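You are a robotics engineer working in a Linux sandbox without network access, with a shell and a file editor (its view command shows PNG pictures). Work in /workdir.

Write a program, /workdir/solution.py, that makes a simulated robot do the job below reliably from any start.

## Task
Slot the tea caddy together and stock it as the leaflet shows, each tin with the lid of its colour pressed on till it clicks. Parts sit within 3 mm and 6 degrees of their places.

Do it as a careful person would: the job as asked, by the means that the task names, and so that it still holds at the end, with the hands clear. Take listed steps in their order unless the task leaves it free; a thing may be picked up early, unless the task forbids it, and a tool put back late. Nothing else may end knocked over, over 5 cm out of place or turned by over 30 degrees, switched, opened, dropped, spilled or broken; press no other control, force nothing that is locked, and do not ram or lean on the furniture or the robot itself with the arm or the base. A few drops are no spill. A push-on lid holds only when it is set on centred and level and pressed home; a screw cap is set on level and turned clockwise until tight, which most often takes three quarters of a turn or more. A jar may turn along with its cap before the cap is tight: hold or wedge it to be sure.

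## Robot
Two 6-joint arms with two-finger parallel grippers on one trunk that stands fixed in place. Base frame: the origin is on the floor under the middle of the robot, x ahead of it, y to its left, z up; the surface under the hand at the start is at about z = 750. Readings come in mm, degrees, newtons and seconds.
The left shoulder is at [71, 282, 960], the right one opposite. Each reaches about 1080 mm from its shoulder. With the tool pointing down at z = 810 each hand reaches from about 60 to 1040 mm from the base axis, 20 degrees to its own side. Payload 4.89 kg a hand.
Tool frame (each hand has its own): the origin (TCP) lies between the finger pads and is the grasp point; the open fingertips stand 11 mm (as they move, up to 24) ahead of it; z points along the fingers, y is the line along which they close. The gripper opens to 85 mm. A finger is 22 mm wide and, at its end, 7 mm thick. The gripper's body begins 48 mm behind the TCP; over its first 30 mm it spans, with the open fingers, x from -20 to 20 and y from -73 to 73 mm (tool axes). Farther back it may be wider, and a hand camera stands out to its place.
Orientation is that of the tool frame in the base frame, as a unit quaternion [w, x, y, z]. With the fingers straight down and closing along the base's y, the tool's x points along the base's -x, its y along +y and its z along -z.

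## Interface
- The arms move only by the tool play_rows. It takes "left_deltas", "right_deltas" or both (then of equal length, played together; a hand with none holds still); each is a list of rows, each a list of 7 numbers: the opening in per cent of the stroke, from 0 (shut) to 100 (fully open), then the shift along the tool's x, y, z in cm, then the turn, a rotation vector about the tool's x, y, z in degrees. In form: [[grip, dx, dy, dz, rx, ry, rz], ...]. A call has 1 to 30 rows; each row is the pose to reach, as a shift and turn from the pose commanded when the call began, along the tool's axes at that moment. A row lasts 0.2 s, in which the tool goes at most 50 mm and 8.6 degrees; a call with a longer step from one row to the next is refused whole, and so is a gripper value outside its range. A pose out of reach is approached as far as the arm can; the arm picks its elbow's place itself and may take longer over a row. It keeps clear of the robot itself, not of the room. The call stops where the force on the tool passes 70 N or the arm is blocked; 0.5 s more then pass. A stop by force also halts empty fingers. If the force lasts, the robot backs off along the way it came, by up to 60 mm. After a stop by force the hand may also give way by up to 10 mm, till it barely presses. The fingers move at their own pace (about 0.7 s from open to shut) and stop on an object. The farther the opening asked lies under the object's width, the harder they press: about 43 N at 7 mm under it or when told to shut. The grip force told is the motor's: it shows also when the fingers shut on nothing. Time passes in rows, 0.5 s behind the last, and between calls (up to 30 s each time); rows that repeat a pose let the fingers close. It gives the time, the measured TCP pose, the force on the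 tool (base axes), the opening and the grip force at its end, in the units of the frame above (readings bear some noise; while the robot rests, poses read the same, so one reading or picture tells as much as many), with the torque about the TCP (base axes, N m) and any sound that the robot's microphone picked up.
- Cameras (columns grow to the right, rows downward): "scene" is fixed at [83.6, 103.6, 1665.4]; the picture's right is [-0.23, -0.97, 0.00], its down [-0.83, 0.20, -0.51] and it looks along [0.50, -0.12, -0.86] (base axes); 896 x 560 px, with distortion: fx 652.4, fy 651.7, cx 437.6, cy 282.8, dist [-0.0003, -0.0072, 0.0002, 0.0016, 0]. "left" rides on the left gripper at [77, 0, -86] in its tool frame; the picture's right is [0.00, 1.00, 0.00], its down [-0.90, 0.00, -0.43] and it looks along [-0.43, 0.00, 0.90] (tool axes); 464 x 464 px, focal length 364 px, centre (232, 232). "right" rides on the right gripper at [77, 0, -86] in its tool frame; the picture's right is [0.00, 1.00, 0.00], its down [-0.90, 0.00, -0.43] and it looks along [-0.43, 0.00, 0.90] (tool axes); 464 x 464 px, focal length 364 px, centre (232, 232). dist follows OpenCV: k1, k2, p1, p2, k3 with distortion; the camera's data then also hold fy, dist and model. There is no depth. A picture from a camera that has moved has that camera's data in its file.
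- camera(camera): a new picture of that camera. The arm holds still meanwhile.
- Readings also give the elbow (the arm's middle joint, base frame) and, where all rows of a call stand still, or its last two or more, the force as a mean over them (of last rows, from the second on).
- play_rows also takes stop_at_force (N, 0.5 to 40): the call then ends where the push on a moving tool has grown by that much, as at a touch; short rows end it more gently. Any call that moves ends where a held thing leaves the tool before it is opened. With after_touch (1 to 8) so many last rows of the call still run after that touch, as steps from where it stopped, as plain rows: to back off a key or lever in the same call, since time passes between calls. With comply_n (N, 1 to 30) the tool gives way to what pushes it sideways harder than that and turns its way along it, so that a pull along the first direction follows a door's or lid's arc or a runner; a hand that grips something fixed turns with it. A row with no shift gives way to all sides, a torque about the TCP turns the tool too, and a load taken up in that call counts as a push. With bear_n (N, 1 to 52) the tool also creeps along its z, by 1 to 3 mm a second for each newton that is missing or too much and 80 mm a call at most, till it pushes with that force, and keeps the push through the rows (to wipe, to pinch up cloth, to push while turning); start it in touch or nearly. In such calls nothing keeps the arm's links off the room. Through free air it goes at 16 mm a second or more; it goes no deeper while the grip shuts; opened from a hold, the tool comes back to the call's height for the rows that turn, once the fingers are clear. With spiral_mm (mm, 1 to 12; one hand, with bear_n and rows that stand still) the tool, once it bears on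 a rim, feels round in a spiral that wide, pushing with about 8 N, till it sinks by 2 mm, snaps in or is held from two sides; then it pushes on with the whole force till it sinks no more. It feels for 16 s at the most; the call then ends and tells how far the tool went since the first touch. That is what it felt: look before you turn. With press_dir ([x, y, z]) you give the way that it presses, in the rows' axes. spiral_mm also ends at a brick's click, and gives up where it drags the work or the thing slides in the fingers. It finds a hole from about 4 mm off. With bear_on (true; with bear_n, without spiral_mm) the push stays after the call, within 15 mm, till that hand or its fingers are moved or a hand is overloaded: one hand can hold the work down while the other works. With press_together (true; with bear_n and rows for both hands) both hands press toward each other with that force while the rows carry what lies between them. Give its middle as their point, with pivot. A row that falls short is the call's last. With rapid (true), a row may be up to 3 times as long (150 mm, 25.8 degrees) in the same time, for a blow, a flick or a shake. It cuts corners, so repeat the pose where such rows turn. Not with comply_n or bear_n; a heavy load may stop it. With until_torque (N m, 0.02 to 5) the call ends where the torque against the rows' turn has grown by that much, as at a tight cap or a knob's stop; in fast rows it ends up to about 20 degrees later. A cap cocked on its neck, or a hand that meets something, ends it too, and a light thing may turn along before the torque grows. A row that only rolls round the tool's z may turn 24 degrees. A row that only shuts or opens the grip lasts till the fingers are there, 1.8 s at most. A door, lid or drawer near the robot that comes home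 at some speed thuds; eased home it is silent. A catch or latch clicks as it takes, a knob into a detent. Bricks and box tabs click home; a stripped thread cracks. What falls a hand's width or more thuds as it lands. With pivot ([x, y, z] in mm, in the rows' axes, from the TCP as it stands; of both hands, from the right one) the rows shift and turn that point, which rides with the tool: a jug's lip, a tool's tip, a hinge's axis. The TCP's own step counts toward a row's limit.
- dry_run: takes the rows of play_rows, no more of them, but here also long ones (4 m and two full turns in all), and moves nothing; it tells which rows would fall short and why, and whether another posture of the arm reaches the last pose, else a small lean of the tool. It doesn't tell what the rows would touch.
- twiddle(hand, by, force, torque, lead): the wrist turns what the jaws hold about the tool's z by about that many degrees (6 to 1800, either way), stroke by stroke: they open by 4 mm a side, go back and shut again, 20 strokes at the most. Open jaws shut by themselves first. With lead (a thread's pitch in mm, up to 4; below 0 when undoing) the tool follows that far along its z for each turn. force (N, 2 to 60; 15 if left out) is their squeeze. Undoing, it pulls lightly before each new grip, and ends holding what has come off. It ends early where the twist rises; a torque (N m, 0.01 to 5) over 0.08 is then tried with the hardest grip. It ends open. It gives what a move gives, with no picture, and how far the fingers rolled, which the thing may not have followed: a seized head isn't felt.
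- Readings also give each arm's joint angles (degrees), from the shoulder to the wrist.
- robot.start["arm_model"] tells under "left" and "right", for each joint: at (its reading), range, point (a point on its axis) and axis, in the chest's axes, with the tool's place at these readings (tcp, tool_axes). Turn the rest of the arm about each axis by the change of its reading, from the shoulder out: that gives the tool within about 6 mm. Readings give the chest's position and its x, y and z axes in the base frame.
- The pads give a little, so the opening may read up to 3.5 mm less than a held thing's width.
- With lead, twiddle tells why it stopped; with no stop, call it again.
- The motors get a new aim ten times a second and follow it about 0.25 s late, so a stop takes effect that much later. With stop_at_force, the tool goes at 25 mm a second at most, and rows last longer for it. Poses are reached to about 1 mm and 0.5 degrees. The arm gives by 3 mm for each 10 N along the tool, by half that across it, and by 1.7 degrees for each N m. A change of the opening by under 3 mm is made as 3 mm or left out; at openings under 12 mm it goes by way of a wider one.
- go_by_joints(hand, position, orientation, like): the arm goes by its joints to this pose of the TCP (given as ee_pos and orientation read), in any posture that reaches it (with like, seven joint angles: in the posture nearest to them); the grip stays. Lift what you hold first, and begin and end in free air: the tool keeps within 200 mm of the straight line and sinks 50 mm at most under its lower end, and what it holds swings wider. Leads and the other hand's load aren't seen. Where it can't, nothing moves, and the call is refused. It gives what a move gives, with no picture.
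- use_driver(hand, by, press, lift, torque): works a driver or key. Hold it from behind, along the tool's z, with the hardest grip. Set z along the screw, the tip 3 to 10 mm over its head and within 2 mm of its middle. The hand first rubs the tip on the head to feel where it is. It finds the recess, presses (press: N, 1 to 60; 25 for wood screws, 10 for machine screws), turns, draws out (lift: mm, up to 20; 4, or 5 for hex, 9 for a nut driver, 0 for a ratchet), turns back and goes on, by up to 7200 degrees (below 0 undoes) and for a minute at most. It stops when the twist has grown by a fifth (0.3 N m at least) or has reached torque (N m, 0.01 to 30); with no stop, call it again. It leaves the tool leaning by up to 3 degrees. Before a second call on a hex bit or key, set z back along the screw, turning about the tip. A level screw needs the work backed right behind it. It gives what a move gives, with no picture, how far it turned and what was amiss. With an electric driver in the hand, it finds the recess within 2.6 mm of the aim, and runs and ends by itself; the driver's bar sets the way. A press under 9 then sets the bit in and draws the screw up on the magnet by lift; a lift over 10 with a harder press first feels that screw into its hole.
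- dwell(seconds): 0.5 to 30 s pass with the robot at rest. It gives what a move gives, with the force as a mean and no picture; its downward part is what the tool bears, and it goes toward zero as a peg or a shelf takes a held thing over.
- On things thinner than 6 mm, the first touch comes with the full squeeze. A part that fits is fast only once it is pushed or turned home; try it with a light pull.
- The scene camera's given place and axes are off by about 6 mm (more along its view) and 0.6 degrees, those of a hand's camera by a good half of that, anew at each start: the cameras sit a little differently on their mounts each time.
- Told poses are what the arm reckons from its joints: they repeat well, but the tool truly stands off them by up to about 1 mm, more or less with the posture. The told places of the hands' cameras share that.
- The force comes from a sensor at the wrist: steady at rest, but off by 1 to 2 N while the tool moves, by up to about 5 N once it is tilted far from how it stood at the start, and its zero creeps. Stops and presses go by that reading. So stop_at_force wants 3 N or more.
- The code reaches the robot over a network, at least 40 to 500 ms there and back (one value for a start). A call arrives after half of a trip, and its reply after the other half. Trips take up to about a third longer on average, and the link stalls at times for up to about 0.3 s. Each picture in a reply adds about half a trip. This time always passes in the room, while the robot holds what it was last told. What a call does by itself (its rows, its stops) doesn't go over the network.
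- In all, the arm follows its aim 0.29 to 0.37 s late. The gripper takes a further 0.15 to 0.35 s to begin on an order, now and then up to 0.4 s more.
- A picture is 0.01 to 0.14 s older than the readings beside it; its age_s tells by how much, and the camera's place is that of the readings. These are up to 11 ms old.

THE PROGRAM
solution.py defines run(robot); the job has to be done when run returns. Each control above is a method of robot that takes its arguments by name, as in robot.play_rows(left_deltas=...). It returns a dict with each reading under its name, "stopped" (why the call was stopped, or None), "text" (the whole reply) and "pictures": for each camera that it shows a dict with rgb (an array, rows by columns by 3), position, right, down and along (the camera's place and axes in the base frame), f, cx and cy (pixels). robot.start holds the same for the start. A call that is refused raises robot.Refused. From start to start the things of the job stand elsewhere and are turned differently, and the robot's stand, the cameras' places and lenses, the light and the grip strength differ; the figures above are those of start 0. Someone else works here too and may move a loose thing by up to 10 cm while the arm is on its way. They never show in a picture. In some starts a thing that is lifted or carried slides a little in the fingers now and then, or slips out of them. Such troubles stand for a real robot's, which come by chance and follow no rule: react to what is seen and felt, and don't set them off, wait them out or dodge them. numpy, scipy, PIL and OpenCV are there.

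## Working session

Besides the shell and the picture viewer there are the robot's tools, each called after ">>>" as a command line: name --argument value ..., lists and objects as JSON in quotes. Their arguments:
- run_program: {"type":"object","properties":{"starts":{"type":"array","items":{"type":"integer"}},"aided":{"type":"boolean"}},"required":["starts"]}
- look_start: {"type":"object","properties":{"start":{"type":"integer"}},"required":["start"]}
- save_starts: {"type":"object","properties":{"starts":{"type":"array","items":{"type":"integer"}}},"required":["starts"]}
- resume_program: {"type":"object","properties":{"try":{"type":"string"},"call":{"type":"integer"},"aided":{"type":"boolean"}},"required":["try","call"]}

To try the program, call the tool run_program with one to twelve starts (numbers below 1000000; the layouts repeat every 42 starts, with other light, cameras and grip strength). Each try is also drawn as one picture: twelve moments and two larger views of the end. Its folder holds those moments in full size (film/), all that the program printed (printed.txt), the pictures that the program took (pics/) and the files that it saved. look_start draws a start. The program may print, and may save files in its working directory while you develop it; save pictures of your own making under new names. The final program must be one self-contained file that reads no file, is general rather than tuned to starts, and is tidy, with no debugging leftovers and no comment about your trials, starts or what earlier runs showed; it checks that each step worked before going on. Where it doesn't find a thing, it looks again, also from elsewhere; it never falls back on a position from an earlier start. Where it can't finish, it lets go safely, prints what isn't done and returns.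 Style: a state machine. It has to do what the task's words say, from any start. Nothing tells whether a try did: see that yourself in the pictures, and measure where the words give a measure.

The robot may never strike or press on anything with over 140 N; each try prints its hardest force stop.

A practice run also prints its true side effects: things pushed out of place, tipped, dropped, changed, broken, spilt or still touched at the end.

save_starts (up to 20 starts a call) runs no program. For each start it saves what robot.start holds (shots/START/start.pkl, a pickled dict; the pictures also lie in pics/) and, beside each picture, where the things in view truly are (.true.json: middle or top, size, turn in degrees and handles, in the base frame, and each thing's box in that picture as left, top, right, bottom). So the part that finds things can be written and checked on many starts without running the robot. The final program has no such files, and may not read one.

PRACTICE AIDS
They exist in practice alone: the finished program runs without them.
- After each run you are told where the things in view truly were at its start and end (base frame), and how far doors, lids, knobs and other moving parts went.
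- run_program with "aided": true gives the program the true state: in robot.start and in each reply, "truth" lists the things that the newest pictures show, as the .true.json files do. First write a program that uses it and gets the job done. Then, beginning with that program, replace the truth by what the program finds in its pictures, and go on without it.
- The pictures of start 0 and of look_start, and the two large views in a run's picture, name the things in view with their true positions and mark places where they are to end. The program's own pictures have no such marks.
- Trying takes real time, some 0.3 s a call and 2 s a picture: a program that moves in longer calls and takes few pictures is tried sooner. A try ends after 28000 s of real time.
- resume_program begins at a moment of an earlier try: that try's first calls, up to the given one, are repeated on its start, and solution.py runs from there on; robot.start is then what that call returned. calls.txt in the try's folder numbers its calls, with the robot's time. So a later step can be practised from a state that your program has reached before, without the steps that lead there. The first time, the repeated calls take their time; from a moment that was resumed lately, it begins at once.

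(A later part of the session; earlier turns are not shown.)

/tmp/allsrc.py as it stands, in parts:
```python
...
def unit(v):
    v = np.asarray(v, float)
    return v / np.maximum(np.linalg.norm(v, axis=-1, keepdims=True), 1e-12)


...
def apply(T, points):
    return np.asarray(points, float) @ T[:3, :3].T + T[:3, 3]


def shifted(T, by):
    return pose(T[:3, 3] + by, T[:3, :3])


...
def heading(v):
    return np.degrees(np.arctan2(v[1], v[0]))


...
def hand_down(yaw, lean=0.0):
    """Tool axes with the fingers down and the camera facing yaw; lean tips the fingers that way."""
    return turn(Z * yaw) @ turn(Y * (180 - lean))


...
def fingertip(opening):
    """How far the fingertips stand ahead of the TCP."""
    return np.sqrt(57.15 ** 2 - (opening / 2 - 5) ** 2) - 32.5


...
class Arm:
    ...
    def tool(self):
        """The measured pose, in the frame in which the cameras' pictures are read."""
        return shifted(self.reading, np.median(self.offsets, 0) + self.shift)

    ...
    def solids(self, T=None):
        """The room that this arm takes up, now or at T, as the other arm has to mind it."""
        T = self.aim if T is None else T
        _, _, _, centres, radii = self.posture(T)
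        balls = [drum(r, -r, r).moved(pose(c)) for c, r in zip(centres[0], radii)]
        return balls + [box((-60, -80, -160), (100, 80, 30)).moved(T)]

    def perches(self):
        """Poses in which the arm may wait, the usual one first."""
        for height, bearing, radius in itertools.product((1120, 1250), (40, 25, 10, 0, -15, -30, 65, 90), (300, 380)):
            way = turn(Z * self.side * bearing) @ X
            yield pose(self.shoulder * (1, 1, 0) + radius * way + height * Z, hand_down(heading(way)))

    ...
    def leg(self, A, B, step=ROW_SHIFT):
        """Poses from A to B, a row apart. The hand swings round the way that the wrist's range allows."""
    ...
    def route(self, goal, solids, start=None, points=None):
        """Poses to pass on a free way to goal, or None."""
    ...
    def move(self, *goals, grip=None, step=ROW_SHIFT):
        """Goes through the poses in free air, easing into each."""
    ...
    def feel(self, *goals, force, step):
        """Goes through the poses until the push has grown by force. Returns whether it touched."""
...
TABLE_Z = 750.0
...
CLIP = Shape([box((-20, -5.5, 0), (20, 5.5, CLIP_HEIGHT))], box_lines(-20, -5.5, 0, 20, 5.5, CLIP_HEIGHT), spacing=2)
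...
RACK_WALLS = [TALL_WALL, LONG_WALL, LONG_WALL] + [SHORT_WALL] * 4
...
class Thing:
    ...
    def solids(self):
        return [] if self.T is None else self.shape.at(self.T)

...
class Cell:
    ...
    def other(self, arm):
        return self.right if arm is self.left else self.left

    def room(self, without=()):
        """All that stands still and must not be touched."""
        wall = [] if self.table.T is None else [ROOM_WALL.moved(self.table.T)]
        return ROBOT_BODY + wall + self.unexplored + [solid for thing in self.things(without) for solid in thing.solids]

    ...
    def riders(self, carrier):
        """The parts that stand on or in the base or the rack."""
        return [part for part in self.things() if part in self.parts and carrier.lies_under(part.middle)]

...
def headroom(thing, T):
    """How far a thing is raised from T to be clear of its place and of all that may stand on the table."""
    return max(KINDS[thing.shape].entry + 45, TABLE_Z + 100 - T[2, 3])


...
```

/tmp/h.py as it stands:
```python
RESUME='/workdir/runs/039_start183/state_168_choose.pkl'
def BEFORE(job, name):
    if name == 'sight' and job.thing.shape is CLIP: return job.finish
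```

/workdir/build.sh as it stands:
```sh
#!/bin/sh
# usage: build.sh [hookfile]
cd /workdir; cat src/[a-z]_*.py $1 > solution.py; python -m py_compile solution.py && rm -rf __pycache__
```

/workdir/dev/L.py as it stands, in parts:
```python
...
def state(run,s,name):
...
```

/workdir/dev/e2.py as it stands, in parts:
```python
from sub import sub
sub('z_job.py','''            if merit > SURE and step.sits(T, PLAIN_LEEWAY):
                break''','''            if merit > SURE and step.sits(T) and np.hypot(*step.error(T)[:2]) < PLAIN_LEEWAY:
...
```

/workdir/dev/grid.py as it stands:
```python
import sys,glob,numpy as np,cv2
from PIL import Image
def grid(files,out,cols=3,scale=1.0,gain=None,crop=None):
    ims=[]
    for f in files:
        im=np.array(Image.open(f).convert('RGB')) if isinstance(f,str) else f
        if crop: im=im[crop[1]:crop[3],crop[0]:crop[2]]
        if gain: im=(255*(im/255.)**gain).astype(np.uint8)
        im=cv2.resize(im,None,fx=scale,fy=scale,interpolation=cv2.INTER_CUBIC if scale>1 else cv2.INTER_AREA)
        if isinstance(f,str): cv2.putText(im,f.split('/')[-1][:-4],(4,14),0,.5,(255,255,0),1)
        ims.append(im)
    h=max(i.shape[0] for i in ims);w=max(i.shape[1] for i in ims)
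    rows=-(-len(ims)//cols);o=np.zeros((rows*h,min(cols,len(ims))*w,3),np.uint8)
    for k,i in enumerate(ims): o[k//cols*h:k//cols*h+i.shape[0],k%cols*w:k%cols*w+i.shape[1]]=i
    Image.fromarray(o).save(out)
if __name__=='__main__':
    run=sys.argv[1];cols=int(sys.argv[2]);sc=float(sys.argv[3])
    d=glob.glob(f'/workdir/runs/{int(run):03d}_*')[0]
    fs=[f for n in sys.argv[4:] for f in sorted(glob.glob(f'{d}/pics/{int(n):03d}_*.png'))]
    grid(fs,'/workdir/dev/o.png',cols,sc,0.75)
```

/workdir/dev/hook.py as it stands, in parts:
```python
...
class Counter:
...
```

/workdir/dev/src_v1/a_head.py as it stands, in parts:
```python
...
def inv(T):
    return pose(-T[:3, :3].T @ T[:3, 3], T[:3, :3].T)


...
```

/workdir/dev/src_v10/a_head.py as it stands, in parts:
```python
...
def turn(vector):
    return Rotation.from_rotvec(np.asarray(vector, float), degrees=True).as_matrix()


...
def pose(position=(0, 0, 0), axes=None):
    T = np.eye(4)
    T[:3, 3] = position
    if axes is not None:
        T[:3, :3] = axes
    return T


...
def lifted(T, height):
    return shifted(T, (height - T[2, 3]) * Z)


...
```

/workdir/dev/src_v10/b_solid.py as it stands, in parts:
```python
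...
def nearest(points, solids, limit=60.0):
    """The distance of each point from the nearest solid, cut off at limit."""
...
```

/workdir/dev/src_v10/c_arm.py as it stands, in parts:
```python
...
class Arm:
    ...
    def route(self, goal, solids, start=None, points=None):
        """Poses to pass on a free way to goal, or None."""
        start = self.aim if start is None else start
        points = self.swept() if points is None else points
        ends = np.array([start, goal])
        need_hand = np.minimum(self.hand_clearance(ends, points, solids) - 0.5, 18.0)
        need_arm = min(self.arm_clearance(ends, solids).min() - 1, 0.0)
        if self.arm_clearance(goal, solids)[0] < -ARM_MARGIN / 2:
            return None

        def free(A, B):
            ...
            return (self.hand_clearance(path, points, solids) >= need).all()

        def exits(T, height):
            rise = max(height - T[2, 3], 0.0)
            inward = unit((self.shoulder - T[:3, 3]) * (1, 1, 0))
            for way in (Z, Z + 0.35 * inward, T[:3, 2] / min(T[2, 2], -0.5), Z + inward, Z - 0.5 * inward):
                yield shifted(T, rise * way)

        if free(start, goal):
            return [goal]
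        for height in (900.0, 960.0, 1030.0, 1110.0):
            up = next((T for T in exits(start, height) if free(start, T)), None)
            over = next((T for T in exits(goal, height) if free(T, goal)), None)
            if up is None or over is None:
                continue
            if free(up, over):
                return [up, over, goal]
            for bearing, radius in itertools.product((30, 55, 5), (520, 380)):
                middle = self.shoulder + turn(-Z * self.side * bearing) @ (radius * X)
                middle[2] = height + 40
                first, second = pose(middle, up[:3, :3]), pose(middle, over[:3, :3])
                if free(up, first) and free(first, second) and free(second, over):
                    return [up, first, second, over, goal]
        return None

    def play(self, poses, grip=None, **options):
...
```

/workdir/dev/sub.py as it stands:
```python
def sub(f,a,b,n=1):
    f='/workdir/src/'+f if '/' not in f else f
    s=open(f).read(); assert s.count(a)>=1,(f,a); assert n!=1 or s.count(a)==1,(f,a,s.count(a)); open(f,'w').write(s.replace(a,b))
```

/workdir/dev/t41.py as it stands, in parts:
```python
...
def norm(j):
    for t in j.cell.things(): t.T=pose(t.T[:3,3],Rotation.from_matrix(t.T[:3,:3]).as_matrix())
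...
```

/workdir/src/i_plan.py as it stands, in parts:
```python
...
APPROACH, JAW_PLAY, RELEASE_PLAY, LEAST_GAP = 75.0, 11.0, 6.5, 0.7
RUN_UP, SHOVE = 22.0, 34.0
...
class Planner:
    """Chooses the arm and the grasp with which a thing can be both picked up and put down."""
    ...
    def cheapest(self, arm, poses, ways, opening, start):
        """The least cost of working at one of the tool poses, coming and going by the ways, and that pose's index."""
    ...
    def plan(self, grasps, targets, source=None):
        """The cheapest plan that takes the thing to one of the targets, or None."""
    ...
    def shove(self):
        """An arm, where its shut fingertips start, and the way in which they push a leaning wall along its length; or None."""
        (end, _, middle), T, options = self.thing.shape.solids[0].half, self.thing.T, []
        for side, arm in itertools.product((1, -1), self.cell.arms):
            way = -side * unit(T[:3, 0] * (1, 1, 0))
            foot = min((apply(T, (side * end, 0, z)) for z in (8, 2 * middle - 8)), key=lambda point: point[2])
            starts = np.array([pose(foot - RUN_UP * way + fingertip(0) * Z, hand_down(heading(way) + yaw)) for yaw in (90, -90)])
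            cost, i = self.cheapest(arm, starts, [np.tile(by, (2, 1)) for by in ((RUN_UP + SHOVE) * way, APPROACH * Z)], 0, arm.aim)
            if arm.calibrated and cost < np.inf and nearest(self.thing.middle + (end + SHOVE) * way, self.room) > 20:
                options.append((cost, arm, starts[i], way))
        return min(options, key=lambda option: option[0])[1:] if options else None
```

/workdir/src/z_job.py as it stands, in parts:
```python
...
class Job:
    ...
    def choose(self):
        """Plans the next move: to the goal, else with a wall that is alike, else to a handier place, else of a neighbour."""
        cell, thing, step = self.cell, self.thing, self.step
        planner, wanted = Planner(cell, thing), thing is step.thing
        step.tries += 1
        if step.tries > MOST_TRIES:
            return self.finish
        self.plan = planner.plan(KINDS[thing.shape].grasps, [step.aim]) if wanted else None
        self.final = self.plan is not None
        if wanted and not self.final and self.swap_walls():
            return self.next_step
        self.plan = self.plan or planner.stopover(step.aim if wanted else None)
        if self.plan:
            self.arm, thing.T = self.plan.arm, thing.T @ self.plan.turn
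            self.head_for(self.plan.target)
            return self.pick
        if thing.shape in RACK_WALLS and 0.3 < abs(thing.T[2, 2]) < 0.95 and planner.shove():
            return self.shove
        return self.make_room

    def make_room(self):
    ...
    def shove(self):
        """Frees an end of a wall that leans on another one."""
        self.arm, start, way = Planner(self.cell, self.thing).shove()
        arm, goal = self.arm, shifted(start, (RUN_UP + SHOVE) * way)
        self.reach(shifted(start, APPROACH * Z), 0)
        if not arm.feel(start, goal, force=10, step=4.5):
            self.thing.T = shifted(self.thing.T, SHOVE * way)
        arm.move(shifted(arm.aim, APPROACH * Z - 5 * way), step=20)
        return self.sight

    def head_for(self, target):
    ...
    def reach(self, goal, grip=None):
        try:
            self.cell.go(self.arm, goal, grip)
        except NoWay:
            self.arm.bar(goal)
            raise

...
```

View /workdir/dev/o.png

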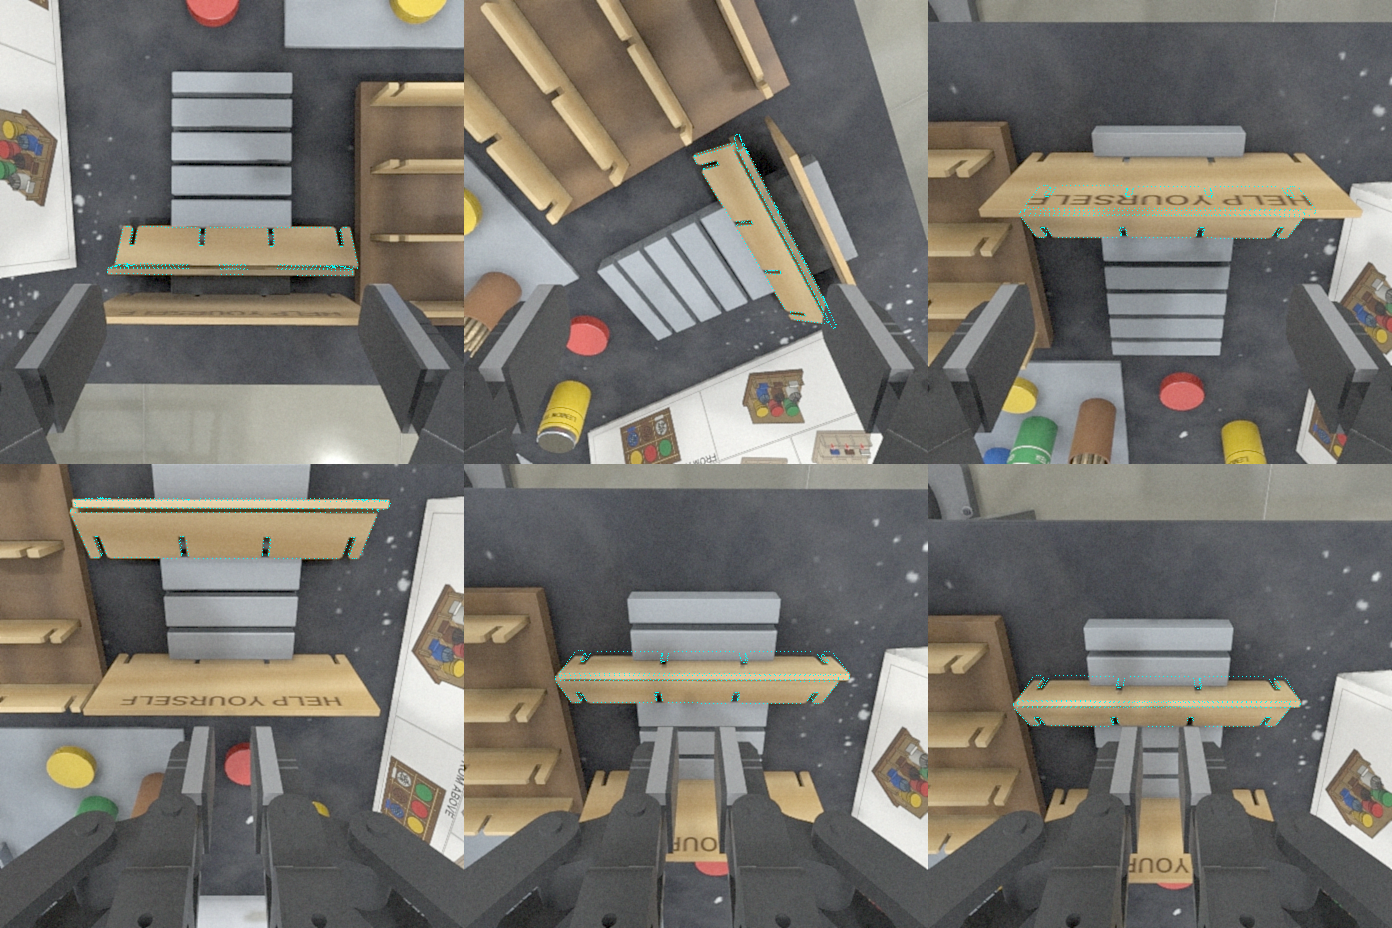

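```bash
cd /workdir/dev && cat > routes.py <<'E'
from L import *
from multiprocessing import Pool
def one(f):
    j=state(0,0,f);c=j.cell;arm=j.arm;th=j.thing
    if arm.load is None or np.linalg.norm((arm.aim @ th.in_hand - j.origin)[:2, 3]) > 3: return None
    o=c.other(arm)
    goal=shifted(j.destination, headroom(th, j.destination) * Z) @ inv(th.in_hand)
    t=time.time()
    way=arm.route(goal,c.room()+o.solids(o.aim if o.parked else next(o.perches())))
    t=time.time()-t
    if not way: return (f,th.name,None)
    P=np.array([T for A,B in zip([arm.aim]+way,way) for T in arm.leg(A,B)])@th.in_hand
    uv=apply(inv(c.table.T),P[:,:3,3]);m=uv[:,:2].min(1)
    ends=min(m[0],m[-1],120)
    return (f,th.name,len(way),len(P),(m<ends-15).sum(),m.min(),uv[:,2].max(),t)
fs=sorted(glob.glob('/workdir/runs/039_start*/state_*_carry.pkl')+glob.glob('/workdir/runs/041_start19[56]/state_*_carry.pkl'))
R=[r for r in Pool(6).map(one,fs) if r]
print(len(R),'none',sum(r[2] is None for r in R),collections.Counter(r[2] for r in R))
R=[r for r in R if r[2]]
print('rows',sum(r[3] for r in R),'near edge',sum(r[4] for r in R),'height',np.percentile([r[6] for r in R],[50,90,100]),'time',np.percentile([r[7] for r in R],[50,90,100]))
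for r in R:
    if r[4]: print(r[0][14:],r[1:5],np.round(r[5:7]))
E
nproc; python routes.py
```

```text
2
261 none 0 Counter({1: 132, 5: 101, 3: 28})
rows 4477 near edge 1013 height [117.24 166.42 291.05] time [0.17 1.53 4.54]
039_start178/state_312_carry.pkl ('green tin', 5, 20, np.int64(10)) [ -0. 122.]
039_start178/state_346_carry.pkl ('red tin', 5, 33, np.int64(18)) [-17. 179.]
039_start178/state_444_carry.pkl ('yellow lid', 5, 15, np.int64(7)) [  5. 167.]
039_start178/state_461_carry.pkl ('white pot', 5, 25, np.int64(15)) [ -5. 119.]
039_start178/state_477_carry.pkl ('white pot', 5, 17, np.int64(10)) [ -0. 121.]
039_start178/state_495_carry.pkl ('brown pot', 5, 25, np.int64(15)) [-16. 123.]
039_start179/state_401_carry.pkl ('white pot', 5, 26, np.int64(15)) [-44. 117.]
039_start179/state_417_carry.pkl ('brown pot', 5, 31, np.int64(18)) [-47. 118.]
039_start179/state_434_carry.pkl ('blue pot', 5, 20, np.int64(12)) [-51. 120.]
039_start184/state_231_carry.pkl ('brown name clip', 5, 63, np.int64(7)) [-21. 228.]
039_start184/state_325_carry.pkl ('green tin', 5, 24, np.int64(10)) [ 80. 180.]
039_start184/state_341_carry.pkl ('red tin', 5, 32, np.int64(22)) [  5. 120.]
039_start184/state_373_carry.pkl ('yellow tin', 5, 38, np.int64(26)) [ -2. 120.]
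039_start184/state_421_carry.pkl ('red lid', 5, 29, np.int64(14)) [ 76. 167.]
039_start184/state_444_carry.pkl ('yellow lid', 5, 32, np.int64(27)) [ -3. 167.]
039_start184/state_480_carry.pkl ('brown pot', 5, 32, np.int64(20)) [ -0. 119.]
039_start185/state_267_carry.pkl ('green tin', 5, 23, np.int64(11)) [ 50. 119.]
039_start185/state_283_carry.pkl ('red tin', 5, 21, np.int64(5)) [ 48. 164.]
039_start185/state_315_carry.pkl ('green lid', 5, 55, np.int64(39)) [ 70. 166.]
039_start185/state_333_carry.pkl ('red lid', 5, 21, np.int64(7)) [ 77. 166.]
039_start185/state_376_carry.pkl ('white pot', 5, 25, np.int64(11)) [ 51. 118.]
039_start185/state_398_carry.pkl ('brown pot', 5, 32, np.int64(22)) [ 47. 118.]
039_start185/state_421_carry.pkl ('blue pot', 5, 31, np.int64(20)) [ 46. 118.]
039_start186/state_268_carry.pkl ('blue name clip', 5, 62, np.int64(52)) [-116.  291.]
039_start186/state_288_carry.pkl ('green tin', 5, 17, np.int64(6)) [ 48. 122.]
039_start186/state_322_carry.pkl ('yellow tin', 5, 20, np.int64(9)) [ 48. 109.]
039_start187/state_061_carry.pkl ('short wall', 5, 17, np.int64(2)) [ 49. 136.]
039_start187/state_175_carry.pkl ('long wall', 5, 48, np.int64(41)) [ 76. 146.]
039_start187/state_324_carry.pkl ('green tin', 5, 24, np.int64(13)) [ 52. 119.]
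039_start187/state_340_carry.pkl ('red tin', 5, 33, np.int64(19)) [ 55. 119.]
039_start187/state_359_carry.pkl ('yellow tin', 5, 22, np.int64(9)) [ 49. 109.]
039_start187/state_440_carry.pkl ('white pot', 5, 27, np.int64(15)) [ 47. 118.]
039_start187/state_468_carry.pkl ('brown pot', 5, 33, np.int64(23)) [ 48. 118.]
039_start187/state_488_carry.pkl ('blue pot', 5, 30, np.int64(13)) [ 73. 178.]
039_start188/state_063_carry.pkl ('short wall', 5, 21, np.int64(5)) [ -4. 135.]
039_start188/state_140_carry.pkl ('long wall', 5, 32, np.int64(21)) [-43. 146.]
039_start188/state_279_carry.pkl ('green tin', 5, 21, np.int64(12)) [-33. 119.]
039_start188/state_295_carry.pkl ('red tin', 5, 24, np.int64(17)) [-43. 109.]
039_start188/state_327_carry.pkl ('green lid', 5, 40, np.int64(29)) [-45. 166.]
039_start188/state_364_carry.pkl ('red lid', 5, 31, np.int64(15)) [-38. 166.]
039_start188/state_401_carry.pkl ('white pot', 5, 26, np.int64(13)) [-38. 178.]
039_start188/state_418_carry.pkl ('brown pot', 5, 23, np.int64(14)) [-53. 121.]
039_start188/state_434_carry.pkl ('blue pot', 5, 18, np.int64(10)) [-43. 121.]
039_start189/state_282_carry.pkl ('green tin', 5, 18, np.int64(8)) [ -1. 121.]
039_start189/state_319_carry.pkl ('yellow tin', 5, 20, np.int64(12)) [ -1. 109.]
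039_start189/state_410_carry.pkl ('brown pot', 5, 30, np.int64(15)) [  8. 118.]
039_start190/state_259_carry.pkl ('brown name clip', 5, 33, np.int64(22)) [ 25. 161.]
039_start190/state_301_carry.pkl ('green tin', 5, 30, np.int64(21)) [-87. 121.]
039_start190/state_358_carry.pkl ('green lid', 5, 25, np.int64(9)) [ 53. 166.]
039_start190/state_409_carry.pkl ('yellow lid', 5, 30, np.int64(17)) [ 53. 166.]
039_start190/state_433_carry.pkl ('white pot', 5, 29, np.int64(18)) [-84. 118.]
039_start190/state_453_carry.pkl ('brown pot', 5, 25, np.int64(12)) [ 23. 178.]
039_start190/state_472_carry.pkl ('blue pot', 5, 19, np.int64(9)) [ 48. 120.]
039_start191/state_172_carry.pkl ('long wall', 5, 23, np.int64(16)) [ 75. 147.]
039_start191/state_302_carry.pkl ('green tin', 5, 26, np.int64(15)) [  1. 120.]
039_start191/state_373_carry.pkl ('green lid', 5, 30, np.int64(19)) [ -3. 166.]
039_start191/state_441_carry.pkl ('white pot', 5, 26, np.int64(16)) [  0. 119.]
039_start191/state_458_carry.pkl ('brown pot', 5, 23, np.int64(9)) [ 72. 179.]
039_start192/state_245_carry.pkl ('brown name clip', 5, 34, np.int64(14)) [ -6. 158.]
039_start192/state_291_carry.pkl ('green tin', 5, 17, np.int64(5)) [ 48. 121.]
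039_start192/state_325_carry.pkl ('yellow tin', 5, 25, np.int64(9)) [ 47. 164.]
039_start192/state_344_carry.pkl ('green lid', 5, 27, np.int64(18)) [ 47. 166.]
039_start192/state_437_carry.pkl ('white pot', 5, 28, np.int64(14)) [ 50. 117.]
041_start195/state_421_carry.pkl ('green tin', 5, 21, np.int64(12)) [-52. 121.]
041_start195/state_437_carry.pkl ('red tin', 5, 34, np.int64(24)) [-46. 119.]
```

```bash
cd /workdir/dev && cat > e.py <<'E'
from sub import sub
sub('c_arm.py','''        """Poses to pass on a free way to goal, or None."""''','''        """Poses to pass on a free way to goal, or None. What the hand holds is kept well over the table if it can be."""''')
sub('c_arm.py','''        if free(start, goal):
            return [goal]
        for height in (900.0, 960.0, 1030.0, 1110.0):
            up = next((T for T in exits(start, height) if free(start, T)), None)
            over = next((T for T in exits(goal, height) if free(T, goal)), None)
            if up is None or over is None:
                continue
            if free(up, over):
                return [up, over, goal]
            for bearing, radius in itertools.product((30, 55, 5), (520, 380)):
                middle = self.shoulder + turn(-Z * self.side * bearing) @ (radius * X)
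                middle[2] = height + 40
                first, second = pose(middle, up[:3, :3]), pose(middle, over[:3, :3])
                if free(up, first) and free(first, second) and free(second, over):
                    return [up, first, second, over, goal]
        return None
''','''        def inland(place):
            return nearest(place * (1, 1, 0) + (TABLE_Z - 20) * Z + 130 * np.array([X, -X, Y, -Y]), solids).max() < 1

        if free(start, goal):
            return [goal]
        middles = [self.shoulder + turn(-Z * self.side * bearing) @ (radius * X)
                   for bearing, radius in itertools.product((30, 55, 5), (520, 380))]
        rounds = [middles] if self.load is None else [[ends[:, :3, 3].mean(0), *filter(inland, middles)], middles]
        for places, height in itertools.product(rounds, (900.0, 960.0, 1030.0, 1110.0)):
            up = next((T for T in exits(start, height) if free(start, T)), None)
            over = next((T for T in exits(goal, height) if free(T, goal)), None)
            if up is None or over is None:
                continue
            if free(up, over):
                return [up, over, goal]
            for place in places:
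                first, second = (lifted(pose(place, T[:3, :3]), height + 40) for T in (up, over))
                if free(up, first) and free(first, second) and free(second, over):
                    return [up, first, second, over, goal]
        return None
''')
E
python e.py; grep -n "def lifted" -A4 ../src/a_head.py;  grep -n "def nearest" -A14 ../src/b_solid.py; python routes.py
```

```text
52:def lifted(T, height):
53-    return shifted(T, (height - T[2, 3]) * Z)
54-
55-
56-def nudged(T, step):
59:def nearest(points, solids, limit=60.0):
60-    """The distance of each point from the nearest solid, cut off at limit."""
61-    found = np.full(points.shape[:-1], limit)
62-    cloud = points.reshape(-1, 3)
63-    low, high = cloud.min(0), cloud.max(0)
64-    for solid in solids:
65-        extent = np.abs(solid.T[:3, :3]) @ solid.half + limit
66-        if (solid.T[:3, 3] + extent > low).all() and (solid.T[:3, 3] - extent < high).all():
67-            found = np.minimum(found, solid.distance(points))
68-    return found
69-
70-
71-# ---------------------------------------------------------------- the gripper
72-
73-STROKE = 85.0
261 none 0 Counter({1: 132, 5: 83, 3: 46})
rows 4001 near edge 98 height [120.83 179.96 291.05] time [0.19 1.07 2.8 ]
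039_start184/state_231_carry.pkl ('brown name clip', 5, 63, np.int64(7)) [-21. 228.]
039_start185/state_315_carry.pkl ('green lid', 5, 55, np.int64(39)) [ 70. 166.]
039_start186/state_268_carry.pkl ('blue name clip', 5, 62, np.int64(52)) [-116.  291.]
```

```bash
cd /workdir/dev && cat > e.py <<'E'
from sub import sub
sub('i_plan.py','''        """An arm, where its shut fingertips start, and the way in which they push a leaning wall along its length; or None."""
        (end, _, middle), T, options = self.thing.shape.solids[0].half, self.thing.T, []
        for side, arm in itertools.product((1, -1), self.cell.arms):
            way = -side * unit(T[:3, 0] * (1, 1, 0))
            foot = min((apply(T, (side * end, 0, z)) for z in (8, 2 * middle - 8)), key=lambda point: point[2])
            starts = np.array([pose(foot - RUN_UP * way + fingertip(0) * Z, hand_down(heading(way) + yaw)) for yaw in (90, -90)])
            cost, i = self.cheapest(arm, starts, [np.tile(by, (2, 1)) for by in ((RUN_UP + SHOVE) * way, APPROACH * Z)], 0, arm.aim)
            if arm.calibrated and cost < np.inf and nearest(self.thing.middle + (end + SHOVE) * way, self.room) > 20:
                options.append((cost, arm, starts[i], way))
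        return min(options, key=lambda option: option[0])[1:] if options else None
''','''        """An arm, where its shut fingertips start, and the way in which they push a wall along its length; or None."""
        (end, _, middle), T, options = self.thing.shape.solids[0].half, self.thing.T, []
        for side, arm in itertools.product((1, -1), self.cell.arms):
            way = -side * unit(T[:3, 0] * (1, 1, 0))
            foot = min((apply(T, (side * end, 0, z)) for z in (8, 2 * middle - 8)), key=lambda point: point[2])
            spots = [apply(T, (side * end, y, 2 * middle - 20)) for y in (10.5, -10.5)] if T[2, 2] > 0.95 else [foot]
            starts = np.array([pose(spot - RUN_UP * way + fingertip(0) * Z, hand_down(heading(way) + yaw))
                               for spot in spots for yaw in (90, -90)])
            ways = [np.tile(by, (len(starts), 1)) for by in ((RUN_UP + SHOVE) * way, APPROACH * Z)]
            cost, i = self.cheapest(arm, starts, ways, 0, arm.aim)
            if arm.calibrated and cost < np.inf and nearest(self.thing.middle + (end + SHOVE) * way, self.room) > 12:
                options.append((cost, arm, starts[i], way))
        return min(options, key=lambda option: option[0])[1:] if options else None
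''')
sub('z_job.py','''        if thing.shape in RACK_WALLS and 0.3 < abs(thing.T[2, 2]) < 0.95 and planner.shove():
            return self.shove
        return self.make_room
''','''        return self.shove if thing.shape in RACK_WALLS and 0.3 < abs(thing.T[2, 2]) < 0.95 else self.make_room
''')
sub('z_job.py','''        """Frees an end of a wall that leans on another one."""
        self.arm, start, way = Planner(self.cell, self.thing).shove()
        arm, goal = self.arm, shifted(start, (RUN_UP + SHOVE) * way)
        self.reach(shifted(start, APPROACH * Z), 0)
        if not arm.feel(start, goal, force=10, step=4.5):
            self.thing.T = shifted(self.thing.T, SHOVE * way)
        arm.move(shifted(arm.aim, APPROACH * Z - 5 * way), step=20)
        return self.sight
''','''        """Frees an end of a leaning wall by pushing along either it or the wall in the rack that it leans on."""
        cell, skin = self.cell, apply(self.thing.T, self.thing.shape.skin)
        props = [wall for wall in cell.riders(cell.rack)
                 if wall.shape in RACK_WALLS and wall.T[2, 2] > 0.95 and nearest(skin, wall.solids).min() < 4]
        for wall in [self.thing] + props:
            push = Planner(cell, wall).shove()
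            if push:
                self.arm, start, way = push
                self.reach(shifted(start, APPROACH * Z), 0)
                if not self.arm.feel(start, shifted(start, (RUN_UP + SHOVE) * way), force=10, step=4.5):
                    wall.T = shifted(wall.T, SHOVE * way)
                self.arm.move(shifted(self.arm.aim, APPROACH * Z - 5 * way), step=20)
                return self.sight
        return self.make_room
''')
E
python e.py; cat > t1.py <<'E'
from L import *
for name in ('174_choose','198_choose'):
    j=state(41,212,name);c=j.cell
    for w in c.riders(c.rack):
        p=Planner(c,w).shove();print(name,w.name,w is j.thing,round(w.T[2,2],2),p and (p[0].hand,apply(inv(c.rack.T),p[1][:3,3]),c.rack.T[:3,:3].T@p[2]))
        if p and name=='198_choose':
            w.T=shifted(w.T,SHOVE*p[2]);t=time.time();s=j.choose();print(s.__name__,j.plan and (j.plan.cost,j.plan.grasp.tool[:3,3]),time.time()-t)
E
python t1.py
```

```text
174_choose tall wall False 1.0 ('left', array([-112.5 , -136.  ,  117.43]), array([-0.,  1., -0.]))
174_choose long wall False 1.0 None
174_choose long wall True 0.57 None
198_choose tall wall False 1.0 ('left', array([  77.66, -134.96,  117.99]), array([ 0.,  1., -0.]))
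shove None 10.18815279006958
198_choose long wall False 1.0 ('left', array([ -82.42, -135.33,   55.4 ]), array([-0.,  1., -0.]))
pick (np.float64(28.508565750361452), array([-105. ,    0. ,   53.6])) 2.9611682891845703
198_choose long wall True 0.57 None
```

```bash
cd /workdir && echo "RESUME='/workdir/runs/041_start212/state_196_sight.pkl'" > /tmp/h.py; cat >> /tmp/h.py <<'E'
def BEFORE(job, name):
    if name == 'sight' and job.thing.shape is CLIP: return job.finish
E
./build.sh "dev/hook.py /tmp/h.py"
```

```text
(no output)
```

>>> resume_program --try "041_start212" --call 196

```text
start 212: the program ran to its end; ended at 923 s after 124 calls; force stops 0; side effects: none; picture: runs/042_start212/film.png
truly, at the start (base frame, mm): caddy base middle [448.0, 216.0, 760.0], turned -45.0 degrees; short wall middle [608.0, 368.0, 785.0], turned 45.0 degrees; short wall middle [632.0, 344.0, 785.0], turned 45.0 degrees; short wall middle [656.0, 320.0, 785.0], turned 45.0 degrees; short wall middle [680.0, 296.0, 785.0], turned 45.0 degrees; long wall middle [584.0, 392.0, 780.0], turned 45.0 degrees; long wall middle [560.0, 416.0, 780.0], turned 45.0 degrees; tall wall middle [536.0, 440.0, 810.0], turned 45.0 degrees; green tea tin middle [689.0, 39.0, 793.0], turned -45.0 degrees; red tea tin middle [797.0, 25.0, 793.0], turned 161.0 degrees; yellow tea tin middle [900.0, 226.0, 787.0], turned 110.0 degrees; white pot middle [707.0, -191.0, 794.0], turned 109.0 degrees; white name clip middle [556.0, -35.0, 766.0], turned 158.0 degrees; brown pot middle [721.0, 128.0, 800.0], turned 120.0 degrees; brown name clip middle [572.0, -116.0, 760.0], turned 140.0 degrees; blue pot middle [694.0, -64.0, 800.0], turned 48.0 degrees
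truly, at the end (base frame, mm): caddy base middle [445.0, 217.0, 760.0], turned -45.0 degrees; short wall middle [518.0, 144.0, 787.0], turned 45.0 degrees; short wall middle [470.0, 192.0, 787.0], turned 45.0 degrees; short wall middle [421.0, 239.0, 787.0], turned 45.0 degrees; short wall middle [373.0, 287.0, 787.0], turned 45.0 degrees; long wall middle [446.0, 216.0, 792.0], turned -45.0 degrees; long wall middle [398.0, 167.0, 792.0], turned -45.0 degrees; tall wall middle [493.0, 264.0, 822.0], turned -44.0 degrees; green tea tin middle [689.0, 39.0, 793.0], turned -45.0 degrees; red tea tin middle [797.0, 25.0, 793.0], turned 161.0 degrees; yellow tea tin middle [900.0, 226.0, 787.0], turned 110.0 degrees; white pot middle [707.0, -191.0, 794.0], turned 109.0 degrees; white name clip middle [556.0, -35.0, 766.0], turned 158.0 degrees; brown pot middle [721.0, 128.0, 800.0], turned 120.0 degrees; brown name clip middle [572.0, -116.0, 760.0], turned 140.0 degrees; blue pot middle [694.0, -64.0, 800.0], turned 48.0 degrees
Not done: white name clip, brown name clip, blue name clip, green tin, red tin, yellow tin, green lid, red lid, yellow lid, white pot, brown pot, blue pot (the long wall is not to be found).
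320 calls shove@198 survey@218 recover@234 survey@241
```

```bash
cd /workdir && cat runs/042_start212/log.txt | cut -c1-150 | sed -n 1,50p
```

```text
sight long wall call 196 pic 0 t 507 
   fit long wall 1 0.89 [0.3, 0.5]
shove long wall call 198 pic 1 t 511 
   feel 10 False -0.1 [0.4, 0.4, 0.1]
sight long wall call 201 pic 1 t 534 
   fit long wall 1 0.91 [0.8, 0.7]
   plan left STOPOVER 28.9 lean 55 open 21.459553513993036
   fit_level 1 0.93 [0.4, 0.0]
   fit long wall 2 0.88 [0.2, 0.1]
   fit_held [0.5, 0.0, -1.0]
   feel 7 True 13.6 [0.7, 0.6, 0.2]
   STOP 213 stopped in row 2 (left hand): it sank and bears again, or is held from two sides; the commanded pose is now the measured one []
   feel 6 True -1.5 [0.4, -0.5, 1.4]
sight long wall call 216 pic 4 t 574 
   follow rack True [1.2, 0.3]
   fit long wall 1 0.08 [6.5, 0.4]
survey long wall call 218 pic 5 t 579 the long wall is not to be found
   find long wall 3 0.85 ([190.8, 385.9, 24.5], 90)
sight long wall call 225 pic 8 t 595 
   fit long wall 1 0.9 [0.4, 0.1]
sight long wall call 227 pic 9 t 621 
   fit long wall 1 0.62 [3.3, 1.5]
   fit long wall 2 0.61 [7.8, 0.2]
   plan left final 5.5 lean 0 open 16.0
   fit_level 1 1.0 [5.3, 0.0]
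recover long wall call 234 pic 12 t 640 the long wall is no longer where it was
   feel 25 False -0.2 [0.6, 0.2, 0.1]
sight long wall call 236 pic 12 t 646 
   fit long wall 1 0.59 [0.7, 0.4]
   fit long wall 2 0.61 [0.5, 0.0]
survey long wall call 241 pic 14 t 660 the long wall is not to be found
   find long wall 3 0.79 ([130.7, 430.2, 9.5], 6)
sight long wall call 248 pic 17 t 675 
   follow rack True [0.8, 0.1]
   fit long wall 1 0.95 [1.0, 0.4]
   plan left final 6.3 lean 6 open 16.0
   fit_level 1 0.99 [1.0, 0.1]
   fit long wall 2 0.95 [0.7, 0.8]
   fit_held [-0.0, -0.1, -0.1]
   feel 6 True -0.2 [0.7, 0.1, 0.6]
   feel 22 True -0.7 [0.1, 0.4, 1.2]
   fit_level 1 0.93 [0.2, 0.2]
   fit long wall 1 0.94 [1.0, 0.7]
   error [0.0, 0.0, 0.0] True
sight long wall call 265 pic 21 t 750 
   fit long wall 1 0.92 [0.1, 0.0]
   plan left STOPOVER 47.2 lean 90 open 25.74111389796266
   fit_level 1 0.9 [2.2, 0.1]
   fit long wall 2 0.78 [0.0, 0.0]
   fit_held [-0.0, -0.3, 0.3]
```

```bash
cd /workdir && ./build.sh "dev/hook.py dev/hook_slip.py"
```

```text
(no output)
```

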